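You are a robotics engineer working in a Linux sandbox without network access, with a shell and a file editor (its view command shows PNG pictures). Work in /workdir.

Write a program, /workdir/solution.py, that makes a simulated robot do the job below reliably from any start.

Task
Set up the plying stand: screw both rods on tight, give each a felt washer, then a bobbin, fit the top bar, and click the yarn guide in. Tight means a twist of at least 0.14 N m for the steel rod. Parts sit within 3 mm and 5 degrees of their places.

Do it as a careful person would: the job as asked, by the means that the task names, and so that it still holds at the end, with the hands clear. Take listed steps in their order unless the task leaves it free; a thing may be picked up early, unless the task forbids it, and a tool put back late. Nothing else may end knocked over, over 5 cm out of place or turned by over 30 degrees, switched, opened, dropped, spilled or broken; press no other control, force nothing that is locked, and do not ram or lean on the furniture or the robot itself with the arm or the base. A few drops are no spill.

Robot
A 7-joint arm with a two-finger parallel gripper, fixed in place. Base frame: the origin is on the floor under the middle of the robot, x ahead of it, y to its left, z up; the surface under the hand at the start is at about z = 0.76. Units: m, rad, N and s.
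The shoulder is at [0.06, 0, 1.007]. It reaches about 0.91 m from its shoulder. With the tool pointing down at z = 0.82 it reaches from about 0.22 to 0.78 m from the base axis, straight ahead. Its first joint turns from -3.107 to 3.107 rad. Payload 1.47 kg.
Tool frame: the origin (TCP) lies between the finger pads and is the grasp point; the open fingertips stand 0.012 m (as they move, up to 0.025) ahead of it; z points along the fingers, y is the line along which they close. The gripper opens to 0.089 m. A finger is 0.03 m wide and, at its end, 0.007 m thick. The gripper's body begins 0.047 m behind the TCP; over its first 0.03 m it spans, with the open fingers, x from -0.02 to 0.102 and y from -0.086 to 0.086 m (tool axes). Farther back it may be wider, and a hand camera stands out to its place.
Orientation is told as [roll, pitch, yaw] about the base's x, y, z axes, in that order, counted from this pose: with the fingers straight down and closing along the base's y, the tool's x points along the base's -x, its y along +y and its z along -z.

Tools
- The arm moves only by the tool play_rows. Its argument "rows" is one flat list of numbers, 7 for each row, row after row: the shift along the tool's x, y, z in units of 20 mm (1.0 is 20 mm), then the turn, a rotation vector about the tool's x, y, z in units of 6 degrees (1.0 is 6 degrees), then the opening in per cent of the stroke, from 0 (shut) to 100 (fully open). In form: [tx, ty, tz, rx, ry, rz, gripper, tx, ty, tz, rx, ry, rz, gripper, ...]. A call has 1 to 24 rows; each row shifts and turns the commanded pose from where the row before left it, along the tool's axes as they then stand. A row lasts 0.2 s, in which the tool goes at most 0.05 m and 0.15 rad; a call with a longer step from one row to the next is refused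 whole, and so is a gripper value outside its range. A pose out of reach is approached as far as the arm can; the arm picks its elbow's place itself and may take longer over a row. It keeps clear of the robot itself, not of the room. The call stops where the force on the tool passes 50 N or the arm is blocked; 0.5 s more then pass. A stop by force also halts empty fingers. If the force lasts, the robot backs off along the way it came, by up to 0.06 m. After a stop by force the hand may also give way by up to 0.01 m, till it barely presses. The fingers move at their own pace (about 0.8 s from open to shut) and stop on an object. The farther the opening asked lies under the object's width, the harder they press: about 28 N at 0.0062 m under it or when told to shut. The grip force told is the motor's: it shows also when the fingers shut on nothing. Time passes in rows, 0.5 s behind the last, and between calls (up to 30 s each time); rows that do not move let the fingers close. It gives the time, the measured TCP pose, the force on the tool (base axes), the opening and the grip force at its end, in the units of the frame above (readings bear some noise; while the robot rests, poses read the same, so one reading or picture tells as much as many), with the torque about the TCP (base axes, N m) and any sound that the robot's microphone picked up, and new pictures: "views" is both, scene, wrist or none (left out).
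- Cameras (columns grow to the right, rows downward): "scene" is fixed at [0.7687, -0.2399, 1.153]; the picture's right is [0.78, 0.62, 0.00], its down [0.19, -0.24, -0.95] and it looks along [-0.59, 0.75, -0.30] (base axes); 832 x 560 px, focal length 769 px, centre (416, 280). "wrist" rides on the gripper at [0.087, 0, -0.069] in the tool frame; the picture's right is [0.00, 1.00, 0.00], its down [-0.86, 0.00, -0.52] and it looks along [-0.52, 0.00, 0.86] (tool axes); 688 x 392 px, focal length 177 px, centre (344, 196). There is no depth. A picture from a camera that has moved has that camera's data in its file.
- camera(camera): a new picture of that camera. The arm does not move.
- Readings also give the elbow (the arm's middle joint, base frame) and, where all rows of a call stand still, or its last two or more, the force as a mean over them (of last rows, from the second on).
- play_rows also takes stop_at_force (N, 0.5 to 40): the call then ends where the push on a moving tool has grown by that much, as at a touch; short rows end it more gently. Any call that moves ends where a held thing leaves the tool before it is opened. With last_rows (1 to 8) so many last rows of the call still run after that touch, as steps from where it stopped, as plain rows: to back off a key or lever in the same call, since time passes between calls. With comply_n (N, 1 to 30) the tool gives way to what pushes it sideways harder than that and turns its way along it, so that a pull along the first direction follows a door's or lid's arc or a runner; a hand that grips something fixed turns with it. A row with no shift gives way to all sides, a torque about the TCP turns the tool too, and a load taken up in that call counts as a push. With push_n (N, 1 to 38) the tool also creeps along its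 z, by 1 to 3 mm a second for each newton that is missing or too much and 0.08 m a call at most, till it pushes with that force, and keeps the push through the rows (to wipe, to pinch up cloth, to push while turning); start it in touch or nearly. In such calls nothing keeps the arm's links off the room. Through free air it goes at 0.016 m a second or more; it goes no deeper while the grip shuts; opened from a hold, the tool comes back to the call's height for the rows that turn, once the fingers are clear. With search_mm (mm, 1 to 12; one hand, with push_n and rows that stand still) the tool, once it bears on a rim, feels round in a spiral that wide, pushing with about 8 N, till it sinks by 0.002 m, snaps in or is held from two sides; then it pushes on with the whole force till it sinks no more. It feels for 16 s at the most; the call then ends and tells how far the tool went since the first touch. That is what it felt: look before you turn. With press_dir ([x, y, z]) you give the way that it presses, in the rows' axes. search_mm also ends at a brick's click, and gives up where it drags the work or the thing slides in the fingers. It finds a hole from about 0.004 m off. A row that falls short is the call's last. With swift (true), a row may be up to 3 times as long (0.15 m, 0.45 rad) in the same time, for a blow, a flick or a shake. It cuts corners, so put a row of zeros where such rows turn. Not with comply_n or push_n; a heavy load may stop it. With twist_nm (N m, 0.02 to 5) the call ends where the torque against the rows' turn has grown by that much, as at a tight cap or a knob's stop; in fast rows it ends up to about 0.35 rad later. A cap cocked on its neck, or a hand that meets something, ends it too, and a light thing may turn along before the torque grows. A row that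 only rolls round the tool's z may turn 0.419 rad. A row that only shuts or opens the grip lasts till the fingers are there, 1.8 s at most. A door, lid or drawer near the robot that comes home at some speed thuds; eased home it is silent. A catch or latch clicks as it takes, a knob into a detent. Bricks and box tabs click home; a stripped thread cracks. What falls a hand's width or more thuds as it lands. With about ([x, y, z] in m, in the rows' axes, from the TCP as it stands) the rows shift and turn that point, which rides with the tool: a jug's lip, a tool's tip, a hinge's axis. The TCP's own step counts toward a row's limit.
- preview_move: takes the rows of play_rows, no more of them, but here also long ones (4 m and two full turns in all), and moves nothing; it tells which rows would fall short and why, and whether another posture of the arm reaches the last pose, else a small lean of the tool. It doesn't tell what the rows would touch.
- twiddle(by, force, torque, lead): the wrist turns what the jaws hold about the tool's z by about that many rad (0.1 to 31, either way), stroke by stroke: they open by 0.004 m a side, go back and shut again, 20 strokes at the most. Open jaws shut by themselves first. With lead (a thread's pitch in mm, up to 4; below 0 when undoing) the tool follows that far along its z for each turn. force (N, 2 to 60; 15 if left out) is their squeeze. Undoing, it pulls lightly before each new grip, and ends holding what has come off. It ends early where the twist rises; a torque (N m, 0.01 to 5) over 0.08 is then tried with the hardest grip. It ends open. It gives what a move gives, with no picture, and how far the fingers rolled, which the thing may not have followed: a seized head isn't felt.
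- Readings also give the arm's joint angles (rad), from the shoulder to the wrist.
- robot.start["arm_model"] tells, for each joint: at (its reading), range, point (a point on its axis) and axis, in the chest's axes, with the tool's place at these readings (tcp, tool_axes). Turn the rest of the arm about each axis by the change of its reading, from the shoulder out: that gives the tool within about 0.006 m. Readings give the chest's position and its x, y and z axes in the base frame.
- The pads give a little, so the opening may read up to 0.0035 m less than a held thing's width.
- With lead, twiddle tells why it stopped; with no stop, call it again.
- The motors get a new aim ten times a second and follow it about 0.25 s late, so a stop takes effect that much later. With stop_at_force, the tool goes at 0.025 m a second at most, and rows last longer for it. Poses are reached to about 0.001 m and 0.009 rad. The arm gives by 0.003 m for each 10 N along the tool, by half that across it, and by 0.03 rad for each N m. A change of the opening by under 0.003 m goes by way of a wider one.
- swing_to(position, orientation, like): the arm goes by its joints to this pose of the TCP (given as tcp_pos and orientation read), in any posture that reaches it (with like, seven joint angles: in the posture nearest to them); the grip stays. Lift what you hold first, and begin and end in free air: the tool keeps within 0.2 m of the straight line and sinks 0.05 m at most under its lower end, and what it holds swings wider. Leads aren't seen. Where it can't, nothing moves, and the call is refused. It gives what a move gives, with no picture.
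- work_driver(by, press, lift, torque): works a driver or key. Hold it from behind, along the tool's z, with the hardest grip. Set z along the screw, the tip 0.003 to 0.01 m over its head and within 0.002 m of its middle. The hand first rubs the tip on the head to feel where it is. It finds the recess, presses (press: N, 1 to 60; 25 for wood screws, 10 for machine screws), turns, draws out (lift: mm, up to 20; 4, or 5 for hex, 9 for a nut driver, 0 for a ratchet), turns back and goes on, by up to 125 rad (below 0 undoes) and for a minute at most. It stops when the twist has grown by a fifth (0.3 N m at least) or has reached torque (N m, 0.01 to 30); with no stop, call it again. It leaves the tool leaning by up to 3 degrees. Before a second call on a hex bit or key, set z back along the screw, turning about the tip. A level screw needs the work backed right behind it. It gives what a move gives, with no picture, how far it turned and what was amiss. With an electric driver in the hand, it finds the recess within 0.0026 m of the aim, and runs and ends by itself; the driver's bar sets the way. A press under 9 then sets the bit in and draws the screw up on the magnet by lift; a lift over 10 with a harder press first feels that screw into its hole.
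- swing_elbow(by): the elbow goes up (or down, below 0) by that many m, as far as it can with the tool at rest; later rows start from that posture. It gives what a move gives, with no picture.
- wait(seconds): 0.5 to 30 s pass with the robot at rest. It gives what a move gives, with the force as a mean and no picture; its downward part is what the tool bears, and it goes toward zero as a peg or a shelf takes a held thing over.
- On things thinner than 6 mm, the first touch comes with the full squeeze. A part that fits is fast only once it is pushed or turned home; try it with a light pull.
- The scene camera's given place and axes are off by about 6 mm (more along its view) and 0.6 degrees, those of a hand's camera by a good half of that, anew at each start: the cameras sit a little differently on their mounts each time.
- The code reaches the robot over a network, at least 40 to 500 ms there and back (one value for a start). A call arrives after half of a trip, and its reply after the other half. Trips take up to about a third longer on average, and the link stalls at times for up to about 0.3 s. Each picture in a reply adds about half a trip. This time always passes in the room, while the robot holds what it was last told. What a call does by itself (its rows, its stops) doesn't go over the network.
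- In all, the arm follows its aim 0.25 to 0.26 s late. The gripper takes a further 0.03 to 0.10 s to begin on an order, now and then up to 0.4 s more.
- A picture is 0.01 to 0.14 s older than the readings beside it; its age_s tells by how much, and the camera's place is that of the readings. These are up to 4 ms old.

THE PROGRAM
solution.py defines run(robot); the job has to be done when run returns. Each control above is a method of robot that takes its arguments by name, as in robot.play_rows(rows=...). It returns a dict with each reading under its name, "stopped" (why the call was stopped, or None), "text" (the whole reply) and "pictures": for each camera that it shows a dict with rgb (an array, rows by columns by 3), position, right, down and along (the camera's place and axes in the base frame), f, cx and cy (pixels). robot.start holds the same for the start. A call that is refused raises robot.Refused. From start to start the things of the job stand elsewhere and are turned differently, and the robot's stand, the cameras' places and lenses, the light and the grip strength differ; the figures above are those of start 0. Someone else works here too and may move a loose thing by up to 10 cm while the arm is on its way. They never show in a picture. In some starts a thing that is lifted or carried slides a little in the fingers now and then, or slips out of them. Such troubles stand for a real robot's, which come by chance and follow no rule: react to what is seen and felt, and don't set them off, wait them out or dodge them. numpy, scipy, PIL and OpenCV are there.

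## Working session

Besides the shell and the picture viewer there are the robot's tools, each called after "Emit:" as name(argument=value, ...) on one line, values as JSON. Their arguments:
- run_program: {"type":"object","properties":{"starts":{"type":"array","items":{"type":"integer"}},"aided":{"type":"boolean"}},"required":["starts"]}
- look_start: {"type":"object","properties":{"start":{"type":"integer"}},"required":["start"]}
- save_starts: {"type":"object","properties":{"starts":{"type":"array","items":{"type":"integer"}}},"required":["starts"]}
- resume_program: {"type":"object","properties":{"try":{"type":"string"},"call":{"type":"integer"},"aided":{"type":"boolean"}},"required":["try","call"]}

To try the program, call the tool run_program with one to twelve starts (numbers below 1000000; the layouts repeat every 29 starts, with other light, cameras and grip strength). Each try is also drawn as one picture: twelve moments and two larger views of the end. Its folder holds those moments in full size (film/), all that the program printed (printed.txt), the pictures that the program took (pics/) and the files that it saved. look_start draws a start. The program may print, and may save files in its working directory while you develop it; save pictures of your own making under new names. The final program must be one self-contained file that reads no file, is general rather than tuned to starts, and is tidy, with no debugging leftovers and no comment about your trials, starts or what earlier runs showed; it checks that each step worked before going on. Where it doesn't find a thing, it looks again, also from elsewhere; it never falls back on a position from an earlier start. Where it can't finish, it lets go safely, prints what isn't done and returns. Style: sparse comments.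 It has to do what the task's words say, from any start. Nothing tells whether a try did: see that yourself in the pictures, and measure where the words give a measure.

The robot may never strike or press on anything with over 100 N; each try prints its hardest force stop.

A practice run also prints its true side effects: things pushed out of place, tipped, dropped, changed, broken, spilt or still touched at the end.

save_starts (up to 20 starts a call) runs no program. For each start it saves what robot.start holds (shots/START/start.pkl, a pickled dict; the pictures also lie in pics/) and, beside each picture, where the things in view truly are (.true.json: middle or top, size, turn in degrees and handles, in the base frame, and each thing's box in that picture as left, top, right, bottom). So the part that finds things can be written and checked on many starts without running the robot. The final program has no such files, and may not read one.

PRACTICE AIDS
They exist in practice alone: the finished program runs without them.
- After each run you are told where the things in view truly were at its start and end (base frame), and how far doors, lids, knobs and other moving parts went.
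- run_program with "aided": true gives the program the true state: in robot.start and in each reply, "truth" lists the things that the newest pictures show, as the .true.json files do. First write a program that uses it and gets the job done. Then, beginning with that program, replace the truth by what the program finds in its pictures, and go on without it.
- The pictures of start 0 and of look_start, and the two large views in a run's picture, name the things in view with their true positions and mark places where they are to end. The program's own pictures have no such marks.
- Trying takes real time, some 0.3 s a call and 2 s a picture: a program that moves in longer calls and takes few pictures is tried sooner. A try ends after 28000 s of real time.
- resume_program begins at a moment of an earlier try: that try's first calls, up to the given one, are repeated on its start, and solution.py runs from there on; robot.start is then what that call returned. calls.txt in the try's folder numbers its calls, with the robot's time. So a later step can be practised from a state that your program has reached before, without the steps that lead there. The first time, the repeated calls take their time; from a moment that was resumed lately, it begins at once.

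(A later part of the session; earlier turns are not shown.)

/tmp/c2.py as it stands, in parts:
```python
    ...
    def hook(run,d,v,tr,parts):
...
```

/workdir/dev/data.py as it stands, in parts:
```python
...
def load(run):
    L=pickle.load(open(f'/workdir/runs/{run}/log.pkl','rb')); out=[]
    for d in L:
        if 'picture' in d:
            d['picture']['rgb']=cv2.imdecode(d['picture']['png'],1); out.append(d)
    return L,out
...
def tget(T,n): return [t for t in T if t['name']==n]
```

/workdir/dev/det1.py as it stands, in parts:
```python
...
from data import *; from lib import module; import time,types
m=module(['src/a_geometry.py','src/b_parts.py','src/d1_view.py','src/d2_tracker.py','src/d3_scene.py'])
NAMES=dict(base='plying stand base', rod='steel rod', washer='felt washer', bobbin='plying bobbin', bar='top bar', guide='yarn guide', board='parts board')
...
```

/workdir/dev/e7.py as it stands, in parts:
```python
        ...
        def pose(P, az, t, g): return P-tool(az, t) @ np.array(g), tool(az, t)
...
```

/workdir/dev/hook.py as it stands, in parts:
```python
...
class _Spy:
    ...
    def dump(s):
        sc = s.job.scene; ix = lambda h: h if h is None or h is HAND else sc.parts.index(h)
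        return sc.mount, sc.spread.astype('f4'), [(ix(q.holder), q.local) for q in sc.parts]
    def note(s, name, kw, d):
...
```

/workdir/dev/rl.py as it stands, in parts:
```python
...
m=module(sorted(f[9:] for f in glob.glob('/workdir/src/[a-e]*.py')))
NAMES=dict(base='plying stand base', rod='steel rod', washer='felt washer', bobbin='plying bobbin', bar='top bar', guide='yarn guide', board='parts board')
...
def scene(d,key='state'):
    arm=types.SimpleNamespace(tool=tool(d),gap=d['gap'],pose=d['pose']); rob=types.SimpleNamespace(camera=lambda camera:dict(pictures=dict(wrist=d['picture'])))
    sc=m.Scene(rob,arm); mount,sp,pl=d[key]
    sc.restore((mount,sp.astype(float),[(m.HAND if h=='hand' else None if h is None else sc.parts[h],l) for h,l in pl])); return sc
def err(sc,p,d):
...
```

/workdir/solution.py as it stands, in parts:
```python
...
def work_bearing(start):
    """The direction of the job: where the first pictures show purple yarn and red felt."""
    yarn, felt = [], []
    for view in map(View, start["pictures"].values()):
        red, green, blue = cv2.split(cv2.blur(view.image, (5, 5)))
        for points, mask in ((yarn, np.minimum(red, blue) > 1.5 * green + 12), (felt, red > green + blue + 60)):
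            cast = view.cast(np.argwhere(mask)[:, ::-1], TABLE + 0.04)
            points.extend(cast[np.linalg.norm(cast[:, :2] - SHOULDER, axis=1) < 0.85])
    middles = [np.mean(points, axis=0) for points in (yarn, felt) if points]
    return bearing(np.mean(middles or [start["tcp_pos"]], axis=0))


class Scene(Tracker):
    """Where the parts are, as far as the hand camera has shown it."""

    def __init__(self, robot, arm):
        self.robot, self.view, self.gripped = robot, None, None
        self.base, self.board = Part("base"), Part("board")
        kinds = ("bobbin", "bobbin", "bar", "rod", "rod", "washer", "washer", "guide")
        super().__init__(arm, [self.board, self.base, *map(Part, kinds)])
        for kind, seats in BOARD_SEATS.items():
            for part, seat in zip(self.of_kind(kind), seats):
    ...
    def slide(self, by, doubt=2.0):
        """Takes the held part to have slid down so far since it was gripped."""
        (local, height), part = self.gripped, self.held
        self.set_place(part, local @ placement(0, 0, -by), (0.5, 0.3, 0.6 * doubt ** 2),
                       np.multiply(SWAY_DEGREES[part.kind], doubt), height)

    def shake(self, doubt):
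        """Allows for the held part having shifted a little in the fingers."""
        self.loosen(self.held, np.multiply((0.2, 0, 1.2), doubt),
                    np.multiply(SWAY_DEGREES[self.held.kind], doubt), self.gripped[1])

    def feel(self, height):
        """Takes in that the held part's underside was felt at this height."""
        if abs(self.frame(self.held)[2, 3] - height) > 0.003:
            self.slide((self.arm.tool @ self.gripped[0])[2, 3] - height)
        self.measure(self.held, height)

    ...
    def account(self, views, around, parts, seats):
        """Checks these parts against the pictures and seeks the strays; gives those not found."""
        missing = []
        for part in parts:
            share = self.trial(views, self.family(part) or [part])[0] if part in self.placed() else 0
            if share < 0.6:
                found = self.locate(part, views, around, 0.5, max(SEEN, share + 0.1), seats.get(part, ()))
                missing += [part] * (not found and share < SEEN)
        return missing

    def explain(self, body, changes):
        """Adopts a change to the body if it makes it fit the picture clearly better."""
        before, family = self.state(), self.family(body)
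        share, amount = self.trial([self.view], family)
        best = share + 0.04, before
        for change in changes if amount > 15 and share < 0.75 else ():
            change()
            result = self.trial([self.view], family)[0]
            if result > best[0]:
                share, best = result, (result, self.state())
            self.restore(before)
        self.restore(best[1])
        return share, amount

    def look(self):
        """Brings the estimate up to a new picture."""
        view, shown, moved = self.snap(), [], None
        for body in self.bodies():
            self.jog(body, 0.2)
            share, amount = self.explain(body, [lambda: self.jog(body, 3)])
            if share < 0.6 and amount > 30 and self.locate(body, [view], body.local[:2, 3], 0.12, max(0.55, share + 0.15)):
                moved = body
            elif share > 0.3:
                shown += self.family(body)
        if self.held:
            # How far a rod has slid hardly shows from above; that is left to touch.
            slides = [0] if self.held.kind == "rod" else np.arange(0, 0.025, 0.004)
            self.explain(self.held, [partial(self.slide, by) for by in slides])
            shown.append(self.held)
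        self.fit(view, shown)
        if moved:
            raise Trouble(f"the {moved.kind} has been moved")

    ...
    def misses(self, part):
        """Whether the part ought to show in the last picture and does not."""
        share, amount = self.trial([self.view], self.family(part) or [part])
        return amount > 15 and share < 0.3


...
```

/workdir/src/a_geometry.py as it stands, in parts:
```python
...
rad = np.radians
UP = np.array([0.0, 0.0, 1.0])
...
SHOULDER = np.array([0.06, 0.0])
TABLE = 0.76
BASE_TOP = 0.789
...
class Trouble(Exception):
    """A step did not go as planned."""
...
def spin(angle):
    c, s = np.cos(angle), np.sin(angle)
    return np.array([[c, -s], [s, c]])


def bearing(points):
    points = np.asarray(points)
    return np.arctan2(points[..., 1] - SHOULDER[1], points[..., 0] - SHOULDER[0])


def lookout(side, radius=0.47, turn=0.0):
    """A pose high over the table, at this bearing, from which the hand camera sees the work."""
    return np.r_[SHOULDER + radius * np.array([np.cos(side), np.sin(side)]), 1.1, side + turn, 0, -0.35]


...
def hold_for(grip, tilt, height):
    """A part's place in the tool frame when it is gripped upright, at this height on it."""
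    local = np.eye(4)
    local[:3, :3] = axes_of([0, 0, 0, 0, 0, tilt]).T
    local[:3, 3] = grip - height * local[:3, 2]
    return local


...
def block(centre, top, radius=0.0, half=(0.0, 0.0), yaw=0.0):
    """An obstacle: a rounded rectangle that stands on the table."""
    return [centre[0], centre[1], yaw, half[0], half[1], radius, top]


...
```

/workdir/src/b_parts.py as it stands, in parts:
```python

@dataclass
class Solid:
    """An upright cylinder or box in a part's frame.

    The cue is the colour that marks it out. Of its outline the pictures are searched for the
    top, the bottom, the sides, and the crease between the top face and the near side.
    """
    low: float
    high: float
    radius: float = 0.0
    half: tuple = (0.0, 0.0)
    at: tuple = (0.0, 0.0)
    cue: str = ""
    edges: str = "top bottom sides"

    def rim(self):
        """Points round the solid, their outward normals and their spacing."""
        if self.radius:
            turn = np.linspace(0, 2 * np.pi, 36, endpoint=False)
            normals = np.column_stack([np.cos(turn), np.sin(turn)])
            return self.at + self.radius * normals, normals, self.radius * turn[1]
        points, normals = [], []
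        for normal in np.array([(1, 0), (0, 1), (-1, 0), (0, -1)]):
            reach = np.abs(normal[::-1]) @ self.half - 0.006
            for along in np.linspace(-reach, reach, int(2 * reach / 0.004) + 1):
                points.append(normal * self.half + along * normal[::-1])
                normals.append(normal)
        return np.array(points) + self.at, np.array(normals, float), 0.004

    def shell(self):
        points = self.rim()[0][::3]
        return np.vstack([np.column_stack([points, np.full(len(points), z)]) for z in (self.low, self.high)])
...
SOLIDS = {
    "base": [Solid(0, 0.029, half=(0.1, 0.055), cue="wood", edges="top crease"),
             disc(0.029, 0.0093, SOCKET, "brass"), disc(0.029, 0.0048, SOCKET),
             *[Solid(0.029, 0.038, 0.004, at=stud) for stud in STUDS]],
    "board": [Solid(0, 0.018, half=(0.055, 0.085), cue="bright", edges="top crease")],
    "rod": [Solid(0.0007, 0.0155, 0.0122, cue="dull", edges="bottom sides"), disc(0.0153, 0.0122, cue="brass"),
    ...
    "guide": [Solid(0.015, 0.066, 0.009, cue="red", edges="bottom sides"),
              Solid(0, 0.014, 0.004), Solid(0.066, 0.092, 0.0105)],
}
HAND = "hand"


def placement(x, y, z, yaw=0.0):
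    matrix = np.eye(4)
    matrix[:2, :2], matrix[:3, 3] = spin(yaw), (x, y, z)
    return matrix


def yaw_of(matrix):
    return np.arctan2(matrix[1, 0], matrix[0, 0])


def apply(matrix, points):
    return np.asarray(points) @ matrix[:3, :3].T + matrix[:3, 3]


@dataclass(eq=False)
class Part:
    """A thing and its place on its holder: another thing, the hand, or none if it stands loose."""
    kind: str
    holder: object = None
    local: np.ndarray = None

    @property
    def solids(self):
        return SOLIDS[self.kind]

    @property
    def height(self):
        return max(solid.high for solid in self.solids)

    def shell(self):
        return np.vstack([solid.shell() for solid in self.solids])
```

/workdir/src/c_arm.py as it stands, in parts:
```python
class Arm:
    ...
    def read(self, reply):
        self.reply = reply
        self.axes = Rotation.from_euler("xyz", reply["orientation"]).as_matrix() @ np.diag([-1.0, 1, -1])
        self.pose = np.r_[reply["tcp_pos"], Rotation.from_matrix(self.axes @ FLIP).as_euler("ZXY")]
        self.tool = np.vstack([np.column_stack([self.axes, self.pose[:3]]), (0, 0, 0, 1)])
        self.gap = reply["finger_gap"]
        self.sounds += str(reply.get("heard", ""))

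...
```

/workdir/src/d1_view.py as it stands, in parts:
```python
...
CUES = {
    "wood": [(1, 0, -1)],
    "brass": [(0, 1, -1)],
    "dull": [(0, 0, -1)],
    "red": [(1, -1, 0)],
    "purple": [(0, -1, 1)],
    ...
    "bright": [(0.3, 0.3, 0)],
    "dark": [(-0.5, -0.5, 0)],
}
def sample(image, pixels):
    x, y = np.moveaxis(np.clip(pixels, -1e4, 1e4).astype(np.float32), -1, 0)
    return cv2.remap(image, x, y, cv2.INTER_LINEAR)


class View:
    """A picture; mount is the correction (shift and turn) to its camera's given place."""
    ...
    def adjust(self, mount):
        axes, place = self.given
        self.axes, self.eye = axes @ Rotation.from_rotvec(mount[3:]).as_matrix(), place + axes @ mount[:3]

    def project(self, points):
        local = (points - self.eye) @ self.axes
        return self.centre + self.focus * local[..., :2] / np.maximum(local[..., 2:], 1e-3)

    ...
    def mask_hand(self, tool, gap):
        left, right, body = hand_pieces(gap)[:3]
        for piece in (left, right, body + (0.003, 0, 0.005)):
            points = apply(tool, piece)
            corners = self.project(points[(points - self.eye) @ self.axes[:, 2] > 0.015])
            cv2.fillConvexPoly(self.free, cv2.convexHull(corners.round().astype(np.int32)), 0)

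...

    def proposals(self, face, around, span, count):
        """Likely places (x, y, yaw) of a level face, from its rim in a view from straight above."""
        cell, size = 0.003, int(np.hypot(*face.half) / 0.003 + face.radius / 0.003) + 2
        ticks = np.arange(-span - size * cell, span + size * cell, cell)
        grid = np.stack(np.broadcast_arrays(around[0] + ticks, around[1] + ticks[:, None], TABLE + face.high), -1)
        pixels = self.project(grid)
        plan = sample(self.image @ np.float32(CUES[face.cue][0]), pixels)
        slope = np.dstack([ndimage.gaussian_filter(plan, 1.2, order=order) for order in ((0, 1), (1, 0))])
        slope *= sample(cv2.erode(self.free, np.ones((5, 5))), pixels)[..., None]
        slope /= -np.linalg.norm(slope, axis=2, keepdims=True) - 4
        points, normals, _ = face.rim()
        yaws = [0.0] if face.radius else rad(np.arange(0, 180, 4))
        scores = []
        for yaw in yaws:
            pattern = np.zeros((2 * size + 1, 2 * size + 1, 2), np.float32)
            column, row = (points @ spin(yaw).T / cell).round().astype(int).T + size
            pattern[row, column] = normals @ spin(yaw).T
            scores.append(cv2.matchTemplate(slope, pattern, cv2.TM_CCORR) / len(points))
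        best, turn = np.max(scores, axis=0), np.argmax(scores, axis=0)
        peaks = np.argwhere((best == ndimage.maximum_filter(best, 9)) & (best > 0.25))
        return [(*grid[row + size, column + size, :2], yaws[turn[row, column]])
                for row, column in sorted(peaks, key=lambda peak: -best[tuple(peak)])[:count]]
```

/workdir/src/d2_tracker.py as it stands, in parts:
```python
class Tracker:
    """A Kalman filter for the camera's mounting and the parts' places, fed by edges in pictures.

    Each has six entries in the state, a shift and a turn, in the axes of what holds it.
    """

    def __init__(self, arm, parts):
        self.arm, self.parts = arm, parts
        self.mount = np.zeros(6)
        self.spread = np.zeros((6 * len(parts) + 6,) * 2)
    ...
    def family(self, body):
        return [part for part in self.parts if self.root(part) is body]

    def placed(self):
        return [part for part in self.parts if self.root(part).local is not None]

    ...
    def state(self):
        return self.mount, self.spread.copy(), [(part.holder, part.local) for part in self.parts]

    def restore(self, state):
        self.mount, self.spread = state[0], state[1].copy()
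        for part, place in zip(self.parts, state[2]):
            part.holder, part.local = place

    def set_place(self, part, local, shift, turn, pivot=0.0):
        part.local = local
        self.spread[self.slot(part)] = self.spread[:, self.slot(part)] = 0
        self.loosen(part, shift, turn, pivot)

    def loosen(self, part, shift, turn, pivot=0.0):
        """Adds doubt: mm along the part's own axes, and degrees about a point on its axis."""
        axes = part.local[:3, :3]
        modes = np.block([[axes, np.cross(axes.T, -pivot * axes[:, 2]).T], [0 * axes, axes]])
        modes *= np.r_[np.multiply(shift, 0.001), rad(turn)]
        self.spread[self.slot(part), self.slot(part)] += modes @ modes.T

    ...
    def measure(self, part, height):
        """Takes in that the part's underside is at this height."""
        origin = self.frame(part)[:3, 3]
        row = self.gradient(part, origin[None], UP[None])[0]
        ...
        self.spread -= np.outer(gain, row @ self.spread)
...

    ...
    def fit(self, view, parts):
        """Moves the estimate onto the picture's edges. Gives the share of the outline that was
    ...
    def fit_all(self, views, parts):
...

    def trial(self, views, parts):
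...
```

```bash
cd /workdir; cp -r src old/src_017; python3 - <<'E'
def sub(f,a,b):
    s=open(f).read(); assert s.count(a)==1,(f,a,s.count(a)); open(f,'w').write(s.replace(a,b))
A,B,C,D1,D2='src/a_geometry.py','src/b_parts.py','src/c_arm.py','src/d1_view.py','src/d2_tracker.py'
sub(B,'''              Solid(0, 0.014, 0.004), Solid(0.066, 0.092, 0.0105)],
}
''','''              Solid(0, 0.014, 0.004), Solid(0.066, 0.092, 0.0105)],
}
LYING_SOLIDS = {
    "rod": [Solid(0.0007, 0.0155, 0.0122, cue="brass"), Solid(0.016, 0.135, 0.005, cue="steel", edges="sides"),
            Solid(0.135, 0.156, 0.003, cue="steel", edges="top sides")],
    "bobbin": SOLIDS["bobbin"],
    "guide": [SOLIDS["guide"][0], Solid(0, 0.014, 0.004, cue="brass", edges="bottom sides"), SOLIDS["guide"][2]],
}
''')
sub(B,'''def apply(matrix, points):''','''def lean_of(matrix, headings):
    """How far a frame's z axis leans towards these headings."""
    x, y, z = matrix[:3, 2]
    return np.arctan2(x * np.cos(headings) + y * np.sin(headings), z)


def apply(matrix, points):''')
sub(B,'''@dataclass(eq=False)
class Part:
    """A thing and its place on its holder: another thing, the hand, or none if it stands loose."""
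    kind: str
    holder: object = None
    local: np.ndarray = None

    @property
    def solids(self):
        return SOLIDS[self.kind]
''','''@dataclass
class Seat:
    """A place for a part on a holder, or on the table if that is None. The heights are those
    of the part's underside when it sits, and when it begins to engage."""
    holder: object
    at: tuple
    height: float
    entry: float


@dataclass(eq=False)
class Part:
    """A thing and its place on its holder: another thing, the hand, or none if it is loose.

    It came from its home and belongs on its goal. It is askew if it may lean on something.
    """
    kind: str
    holder: object = None
    local: np.ndarray = None
    askew: bool = False
    home: Seat = None
    goal: Seat = None

    @property
    def lying(self):
        return self.kind in LYING_SOLIDS and self.holder is None and self.local is not None and self.local[2, 2] < 0.7

    @property
    def solids(self):
        return (LYING_SOLIDS if self.lying else SOLIDS)[self.kind]
''')
sub(B,'''        return np.vstack([solid.shell() for solid in self.solids])''','''        return np.vstack([solid.shell() for solid in self.solids])

    def faces(self, lying):
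        """The level shapes by which the part is sought from above."""
        if not lying:
            return SOLIDS[self.kind][:1]
        solids = LYING_SOLIDS[self.kind][:2]
        return [Solid(0, solids[0].radius, half=(solid.radius, (solid.high - solid.low) / 2),
                      at=(0, (self.height - solid.high - solid.low) / 2), cue=solid.cue) for solid in solids]

    def resting(self, x, y, ground, yaw, lying):
        """The part's frame when it rests there on level ground, upright or on its side."""
        if not lying:
            return placement(x, y, ground, yaw)
        rise, slope = (0.0086, rad(3.6)) if self.kind == "rod" else (SOLIDS[self.kind][0].radius, 0)
        middle = placement(x, y, ground + rise)
        middle[:3, :3] = Rotation.from_euler("ZX", (yaw, np.pi / 2 + slope)).as_matrix()
        return middle @ placement(0, 0, -self.height / 2)''')
sub(D1,'''    "dark": [''','''    "steel": [(0, 0, 0.6)],
    "dark": [''')
s=open(D1).read(); i=s.index('    def proposals(')
open(D1,'w').write(s[:i]+'''    def proposals(self, faces, around, span):
        """Likely places (x, y, yaw) of some level faces, from their rims in a view from straight above."""
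        rims = [face.rim()[:2] for face in faces]
        cell = 0.003
        size = int(max(np.linalg.norm(points, axis=1).max() for points, _ in rims) / cell) + 2
        ticks = np.arange(-span - size * cell, span + size * cell, cell)
        grid = np.stack(np.broadcast_arrays(around[0] + ticks, around[1] + ticks[:, None], TABLE + faces[0].high), -1)
        pixels = self.project(grid)
        yaws = [0.0] if faces[0].radius else rad(np.arange(0, 180 * len(faces), 4))
        scores = np.zeros((len(yaws), len(ticks) - 2 * size, len(ticks) - 2 * size), np.float32)
        for face, (points, normals) in zip(faces, rims):
            plan = sample(self.image @ np.float32(CUES[face.cue][0]), pixels)
            slope = np.dstack([ndimage.gaussian_filter(plan, 1.2, order=order) for order in ((0, 1), (1, 0))])
            slope *= sample(cv2.erode(self.free, np.ones((5, 5))), pixels)[..., None]
            slope /= -np.linalg.norm(slope, axis=2, keepdims=True) - 4
            for score, yaw in zip(scores, yaws):
                pattern = np.zeros((2 * size + 1, 2 * size + 1, 2), np.float32)
                column, row = (points @ spin(yaw).T / cell).round().astype(int).T + size
                pattern[row, column] = normals @ spin(yaw).T
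                score += cv2.matchTemplate(slope, pattern, cv2.TM_CCORR) / len(points) / len(faces)
        best, turn = scores.max(0), scores.argmax(0)
        peaks = np.argwhere((best == ndimage.maximum_filter(best, 9)) & (best > 0.25))
        return [(*grid[row + size, column + size, :2], yaws[turn[row, column]])
                for row, column in sorted(peaks, key=lambda peak: -best[tuple(peak)])]
''')
sub(D2,'[(part.holder, part.local) for part in self.parts]','[(part.holder, part.local, part.askew) for part in self.parts]')
sub(D2,'part.holder, part.local = place','part.holder, part.local, part.askew = place')
sub(D2,'''        """Adds doubt: mm along the part's own axes, and degrees about a point on its axis."""
        axes = part.local[:3, :3]
        modes = np.block([[axes, np.cross(axes.T, -pivot * axes[:, 2]).T], [0 * axes, axes]])''','''        """Adds doubt in mm, and in degrees about a point on the part's axis: along the room's
        axes for a loose part, else along its own."""
        axes = part.local[:3, :3] if part.holder else np.eye(3)
        modes = np.block([[axes, np.cross(axes.T, -pivot * part.local[:3, 2]).T], [0 * axes, axes]])''')
E
cat > src/d3_scene.py <<'E'


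PLAY_MM = {"rod": 0.2, "washer": 1.0, "bobbin": 0.7, "bar": 0.4, "guide": 0.4}
SWAY_DEGREES = {"rod": (0.2, 0.25, 0), "washer": (0.3, 0.3, 0), "bobbin": (0.3, 0.5, 0),
                "bar": (0.3, 0.6, 0.3), "guide": (0.5, 0.5, 0)}
SEEN = 0.45


def work_bearing(start):
    """The direction of the job: where the first pictures show purple yarn and red felt."""
    yarn, felt = [], []
    for view in map(View, start["pictures"].values()):
        red, green, blue = cv2.split(cv2.blur(view.image, (5, 5)))
        for points, mask in ((yarn, np.minimum(red, blue) > 1.5 * green + 12), (felt, red > green + blue + 60)):
            cast = view.cast(np.argwhere(mask)[:, ::-1], TABLE + 0.04)
            points.extend(cast[np.linalg.norm(cast[:, :2] - SHOULDER, axis=1) < 0.85])
    middles = [np.mean(points, axis=0) for points in (yarn, felt) if points]
    return bearing(np.mean(middles or [start["tcp_pos"]], axis=0))


class Scene(Tracker):
    """Where the parts are, as far as the hand camera has shown it."""

    def __init__(self, robot, arm):
        self.robot, self.view, self.gripped = robot, None, None
        self.base, self.board = Part("base"), Part("board")
        stock = [("rod", (-0.03, 0.06), 0.018, 0.031), ("rod", (0.03, 0.06), 0.018, 0.031),
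                 ("washer", (-0.0345, 0), 0.026, 0.031), ("washer", (0.0345, 0), 0.026, 0.031),
                 ("guide", (0, -0.06), 0.004, 0.018)]
        stock = [Part(kind, home=Seat(self.board, at, TABLE + z, TABLE + entry)) for kind, at, z, entry in stock]
        super().__init__(arm, [self.board, self.base, Part("bobbin"), Part("bobbin"), Part("bar"), *stock])
        for part in stock:
            self.seat(part, part.home)

    @property
    def held(self):
        return next((part for part in self.parts if part.holder is HAND), None)

    def of_kind(self, kind):
        return [part for part in self.parts if part.kind == kind]

    def bodies(self):
        return [part for part in self.placed() if part.holder is None]

    def spot(self, seat, height):
        return np.r_[apply(self.frame(seat.holder), (*seat.at, 0))[:2], height]

    def covers(self, part, point):
        """Whether the point lies in the part's footprint."""
        local, solid = apply(np.linalg.inv(self.frame(part)), point), part.solids[0]
        return np.all(np.abs(local[:2]) < np.add(solid.half, solid.radius))

    def under(self, point):
        return [body for body in (self.base, self.board) if self.covers(body, point)]

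    def ground(self, point):
        return TABLE + max((body.solids[0].high for body in self.under(point)), default=0)

    def blocks(self, without=()):
        blocks = []
        for part in (part for part in self.placed() if part not in without and part.holder is not HAND):
            frame = self.frame(part)
            for solid in (solid for solid in part.solids if solid.high > solid.low):
                ends = apply(frame, [(*solid.at, solid.low), (*solid.at, solid.high)])
                shape = (0, (solid.radius, (solid.high - solid.low) / 2)) if part.lying else (solid.radius, solid.half)
                blocks.append(block(ends.mean(0), ends[:, 2].max() + part.lying * solid.radius, *shape, yaw_of(frame)))
        return blocks

    def seat(self, part, seat, yaw=0.0, doubt=0.0):
        part.holder, part.askew, play = seat.holder, False, PLAY_MM[part.kind] + doubt
        self.set_place(part, placement(*seat.at, seat.height - TABLE * bool(seat.holder), yaw),
                       (play, play, 0.2 + doubt), (2 * doubt, 2 * doubt, 0))

    def stand(self, part, local, askew=False):
        part.holder, part.askew = None, askew
        self.set_place(part, local, (0, 0, 0), (0, 0, 0))
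        self.jog(part, 5 if askew else 3)

    def jog(self, body, mm):
        """Allows for a loose body having shifted and turned."""
        turn = 1.5 if body.lying else 0 if body.solids[0].radius else 0.8
        self.loosen(body, mm * np.array([1, 1, body.askew]), mm * np.array([2 * body.askew, 2 * body.askew, turn]),
                    body.height / 2)

    def take(self, part, height):
        frame = self.frame(part)
        grip = apply(np.linalg.inv(self.arm.tool) @ frame, height * UP) * (1, 0, 1)
        self.gripped = hold_for(grip, self.arm.pose[5] - lean_of(frame, self.arm.pose[3]), height), height
        part.holder = HAND
        self.slide(0, 1)

    def slide(self, by, doubt=2.0):
        """Takes the held part to have slid down so far since it was gripped."""
        (local, height), part = self.gripped, self.held
        vague = 3 if part.askew else 1
        self.set_place(part, local @ placement(0, 0, -by), (0.5 * vague, 0.3, 0.6 * doubt ** 2),
                       np.multiply(SWAY_DEGREES[part.kind], doubt * vague), height)

    def shake(self, doubt):
        """Allows for the held part having shifted a little in the fingers."""
        self.loosen(self.held, np.multiply((0.2, 0, 1.2), doubt),
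                    np.multiply(SWAY_DEGREES[self.held.kind], doubt), self.gripped[1])

    def feel(self, height):
        """Takes in that the held part's underside was felt at this height."""
        if abs(self.frame(self.held)[2, 3] - height) > 0.003:
            self.slide((self.arm.tool @ self.gripped[0])[2, 3] - height)
        self.measure(self.held, height)

    def snap(self):
        self.view = View(self.robot.camera(camera="wrist")["pictures"]["wrist"], self.mount)
        self.view.mask_hand(self.arm.tool, self.arm.gap)
        return self.view

    def guesses(self, part, views, around, span, lying=False):
        """The frames in which the pictures suggest that the part rests."""
        faces, places = part.faces(lying), []
        for view in views:
            view.adjust(self.mount)
            for x, y, yaw in view.proposals(faces, around, span)[:4 if part.home else 3]:
                pixel = view.project(np.array([[x, y, TABLE + faces[0].high]]))
                for ground in (BASE_TOP, TABLE + self.board.height, TABLE) if part.home else (TABLE,):
                    point = view.cast(pixel, ground + faces[0].high)[0]
                    if ground == TABLE or abs(self.ground(point) - ground) < 0.001:
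                        break
                if all(np.hypot(*(point[:2] - other[:2])) > 0.008 or abs(np.sin(yaw - other[3])) > 0.1 for other in places):
                    places.append((*point[:2], ground, yaw))
        turns = (0, np.pi) if part.kind in ("base", "board", "guide") else (0,)
        return [part.resting(*place[:3], place[3] + turn, lying) for place in places for turn in turns]

    def overlaps(self, part):
        """Whether the part is where its twin is, or before the work begins, any other body."""
        rivals = self.of_kind(part.kind) if part.home else self.bodies()
        return any(self.covers(other, apply(self.frame(part), height * UP)) for height in (0, part.height / 2)
                   for other in rivals if other is not part and other in self.placed())

    def locate(self, part, changes, views, least):
        """Adopts the change that fits the pictures best, if one fits better than least."""
        before, best = self.state(), (least, None)
        for change in changes:
            change()
            if not self.overlaps(part):
                share, amount, _ = self.fit_all(views, self.family(part) or [part])
                if share * amount / (amount + 10) > best[0]:
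                    best = share * amount / (amount + 10), self.state()
            self.restore(before)
        self.restore(best[1] or before)
        return best[1] is not None

    def seek(self, part, views, around, least):
        """Searches for a part; once the work has begun it may have fallen, or be on a seat."""
        fallen = part.home is not None
        changes = [partial(self.seat, part, seat, 0, 1.5) for seat in (part.home, part.goal) if seat and seat.holder]
        if part.kind != "guide":
            changes += [partial(self.stand, part, local, fallen and part.kind not in LYING_SOLIDS)
                        for local in self.guesses(part, views, around, 0.5)]
        if fallen and part.kind in LYING_SOLIDS:
            changes += [partial(self.stand, part, local, True) for local in self.guesses(part, views, around, 0.5, True)]
        found = self.locate(part, changes, views, least)
        if found and part.askew:
            middle, shell = apply(part.local, part.height / 2 * UP), part.shell()
            level = part.resting(*middle[:2], self.ground(middle), yaw_of(part.local), part.lying)
            if np.abs(apply(level, shell) - apply(part.local, shell))[:, 2].max() < 0.005:
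                self.stand(part, level)
        return found

    def account(self, views, around, parts):
        """Checks these parts against the pictures and seeks the strays; gives those not found."""
        missing = []
        for part in parts:
            share = self.trial(views, self.family(part) or [part])[0] if part in self.placed() else 0
            if share < 0.6 and not self.seek(part, views, around, max(SEEN, share + 0.1)) and share < SEEN:
                missing.append(part)
        return missing

    def explain(self, body, changes):
        """Adopts a change to the body if it makes it fit the picture clearly better."""
        def judged():
            share, amount, strain = self.trial([self.view], self.family(body))
            return share - 0.015 * strain, share, amount, self.state()

        score, share, amount, before = judged()
        best = score + 0.04, share, amount, before
        for change in changes if amount > 15 and score < 0.72 else ():
            change()
            best = max(best, judged(), key=lambda result: result[0])
            self.restore(before)
        self.restore(best[3])
        return best[1], amount

    def look(self):
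        """Brings the estimate up to a new picture."""
        view, shown, moved = self.snap(), [], None
        for body in self.bodies():
            self.jog(body, 0.2)
            share, amount = self.explain(body, [partial(self.jog, body, 3)])
            doubtful = share < 0.6 and amount > 30 and not body.lying
            guesses = self.guesses(body, [view], body.local[:2, 3], 0.12) if doubtful else []
            if self.locate(body, [partial(self.stand, body, local) for local in guesses], [view], max(0.55, share + 0.15)):
                moved = body
            elif share > 0.3:
                shown += self.family(body)
        if self.held:
            # How far a rod has slid hardly shows from above; that is left to touch.
            slides = [0] if self.held.kind == "rod" else np.arange(0, 0.025, 0.004)
            self.explain(self.held, [partial(self.slide, by) for by in slides])
            shown.append(self.held)
        self.fit(view, shown)
        if moved:
            raise Trouble(f"the {moved.kind} has been moved")

    def sees(self, part):
        return self.trial([self.view], self.family(part) or [part])[0] > 0.35

    def misses(self, part):
        """Whether the part ought to show in the last picture and does not."""
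        share, amount, _ = self.trial([self.view], self.family(part) or [part])
        return amount > 15 and share < 0.3
E
python3 - <<'E'
f='/workdir/dev/rl.py'; s=open(f).read()
s=s.replace("else sc.parts[h],l) for h,l in pl]))","else sc.parts[h],l,bool(a and a[0])) for h,l,*a in pl]))")
open(f,'w').write(s)
f='/workdir/dev/hook.py'; s=open(f).read()
s=s.replace("(ix(q.holder), q.local)","(ix(q.holder), q.local, q.askew)")
open(f,'w').write(s)
E
cat > dev/dropeval.py <<'E'
"""Searches for the fallen parts of the drop runs."""
import sys; sys.path[:0]=['/workdir/dev']
from rl import *
D=pickle.load(open('/workdir/dev/drops.pkl','rb')); k,n=map(int,sys.argv[1:3]); only=sys.argv[3:]
for i,e in enumerate(D):
    if i%n!=k or only and e['kind'] not in only and str(i) not in only: continue
    t0=time.time(); views=[]
    for d in e['views']:
        d['picture']['rgb']=cv2.imdecode(d['picture']['png'],1); views.append(scene(d).snap())
    sc=scene(e['views'][0]); lost=[p for p in sc.of_kind(e['kind']) if p.local is None]; p=lost[-1]
    for q in sc.parts[2:5]: q.home=m.Seat(None,(0,0),.76,.76)
    side=m.bearing(e['views'][1]['pose']); ok=sc.seek(p,views,m.lookout(side,.55),m.SEEN)
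    L=pickle.load(open(f"/workdir/runs/017_{e['run']}/log.pkl",'rb')); T=sum((tget(d.get('truth',[]),NAMES[p.kind]) for d in L if d['n'] in [v['n'] for v in e['views']]),[])
    out='not found'
    if ok:
        F=sc.frame(p); c=m.apply(F,(0,0,p.height/2)); t=min(T,key=lambda t:np.linalg.norm(c-t['centre'])) if T else dict(centre=[0,0,0],tilt=0)
        out='%.2f err %s tilt %.0f/%s %s%s'%(sc.trial(views,[p])[0],((c-t['centre'])*1000).round().astype(int).tolist(),np.degrees(np.arccos(F[2,2])),t.get('tilt'),'askew'*p.askew,' seat'*bool(p.holder))
    print(i,e['run'][-2:],e['kind'],None if e['centre'] is None else e['centre'][2],out,'%.0fs'%(time.time()-t0),flush=True)
E
export OMP_NUM_THREADS=1; python3 dev/dropeval.py 0 2 > /tmp/e0 2>&1 & python3 dev/dropeval.py 1 2 > /tmp/e1 2>&1; wait; cat /tmp/e0 /tmp/e1 | sort -k3,3 -k1,1n
```

```text
4 58 bar 0.767 0.95 err [-1, 2, -3] tilt 3/180 askew 4s
9 59 bar 0.771 0.79 err [218, 433, -3] tilt 26/90 askew 5s
16 63 bar 0.767 0.94 err [0, 1, 0] tilt 0/180  4s
22 65 bar 0.771 0.75 err [208, 392, -4] tilt 26/90 askew 4s
39 77 bar 0.788 0.95 err [-1, 3, -3] tilt 14/18 askew 3s
3 58 bobbin 0.029 0.64 err [31, 269, 0] tilt 0/0  12s
8 59 bobbin 0.815 0.89 err [-1, 0, 1] tilt 93/87 askew 13s
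15 63 bobbin 0.81 0.76 err [-1, 2, 0] tilt 0/0  13s
21 65 bobbin 0.789 0.79 err [0, 0, 0] tilt 90/90  11s
27 67 bobbin 0.789 0.80 err [2, 0, 0] tilt 90/90  11s
34 73 bobbin 1.054 0.62 err [309, 236, 0] tilt 0/0  12s
38 77 bobbin 0.05 not found 11s
43 78 bobbin 0.096 0.70 err [213, 250, 0] tilt 0/0  10s
0 58 guide 0.769 0.87 err [-1, 1, 2] tilt 84/90 askew 13s
6 59 guide 0.79 not found 11s
11 62 guide 0.787 0.71 err [2, 0, -3] tilt 109/90 askew 12s
12 63 guide 0.055 not found 12s
18 65 guide 0.835 not found 13s
24 67 guide 0.769 0.89 err [0, 1, 3] tilt 83/90 askew 13s
29 72 guide 0.787 0.82 err [1, 1, -4] tilt 98/90 askew 11s
31 73 guide 0.787 0.78 err [3, -4, 0] tilt 90/90  10s
36 77 guide 0.781 0.90 err [0, -1, -4] tilt 67/68 askew 12s
41 78 guide 0.009 not found 9s
1 58 rod 0.769 0.85 err [0, 2, 0] tilt 94/94  16s
5 58 rod 0.856 0.85 err [0, 2, 0] tilt 94/94  15s
7 59 rod 0.783 0.66 err [-1, 0, 5] tilt 88/90 askew 17s
10 59 rod 0.867 0.73 err [-1, 1, -6] tilt 96/90 askew 17s
13 63 rod 0.867 not found 16s
17 63 rod 0.856 0.79 err [-1, 2, 0] tilt 0/0  11s
19 65 rod 0.867 not found 15s
23 65 rod 0.769 0.79 err [0, -1, 0] tilt 94/94  14s
25 67 rod 0.775 0.81 err [-1, -1, -2] tilt 90/88 askew 15s
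28 67 rod 0.838 0.81 err [-1, -1, 0] tilt 91/88 askew 16s
30 72 rod 0.776 0.85 err [0, 1, -3] tilt 91/88 askew 15s
32 73 rod 0.867 not found 14s
35 73 rod 0.783 0.75 err [2, 0, -3] tilt 92/90 askew 14s
37 77 rod 0.789 0.84 err [5, 0, -23] tilt 101/77 askew 13s
40 77 rod 0.769 0.84 err [1, 1, 0] tilt 94/94  14s
42 78 rod 0.838 not found 14s
44 78 rod 0.769 0.83 err [1, 1, 0] tilt 94/94  13s
2 58 washer 0.792 0.91 err [0, 0, 0] tilt 0/0  1s
14 63 washer 0.801 0.83 err [0, 1, -9] tilt 0/28  1s
20 65 washer 0.797 0.92 err [0, 1, -2] tilt 6/15 askew 1s
26 67 washer 0.763 0.95 err [0, 0, 0] tilt 0/0  1s
33 73 washer 0.8 0.66 err [-1, 0, 5] tilt 31/27 askew 1s
```

```bash
cd /workdir; ls; ls src dev old; wc -l src/*.py; cat dev/build.sh
```

```text
__pycache__
crop.py
dev
mont.py
old
pics
runs
shots
solution.py
src
start0
summ.py
summ.txt
v
dev:
basemoves.py
build.sh
calib.py
data.py
det1.py
dropeval.py
drops.pkl
dropset.py
e1.py
e2.py
e3.py
e4.py
e5.py
e6.py
e7.py
fake.py
feas.py
feas2.py
g1.py
held.py
heldeval.py
heldset.py
hook.py
last.sh
lay.py
lib.py
looks.py
m0.py
m1.py
m2.py
moves.py
ov.py
rect.py
replay1.py
rl.py
sil.py
tight.py
tile.py
tr.py
truth.py
truthscene.py
x_drop.py

old:
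src1
src_015
src_017
truthscene.py

src:
a_geometry.py
b_parts.py
c_arm.py
d1_view.py
d2_tracker.py
d3_scene.py
e_job.py
  215 src/a_geometry.py
  166 src/b_parts.py
   67 src/c_arm.py
   95 src/d1_view.py
  159 src/d2_tracker.py
  218 src/d3_scene.py
  530 src/e_job.py
 1450 total
#!/bin/sh
cd /workdir
case "$1" in
 spy) cat src/[a-e]*.py dev/hook.py > solution.py;;
 final) cat src/[a-e]*.py > solution.py;;
esac
python3 -m py_compile solution.py
```

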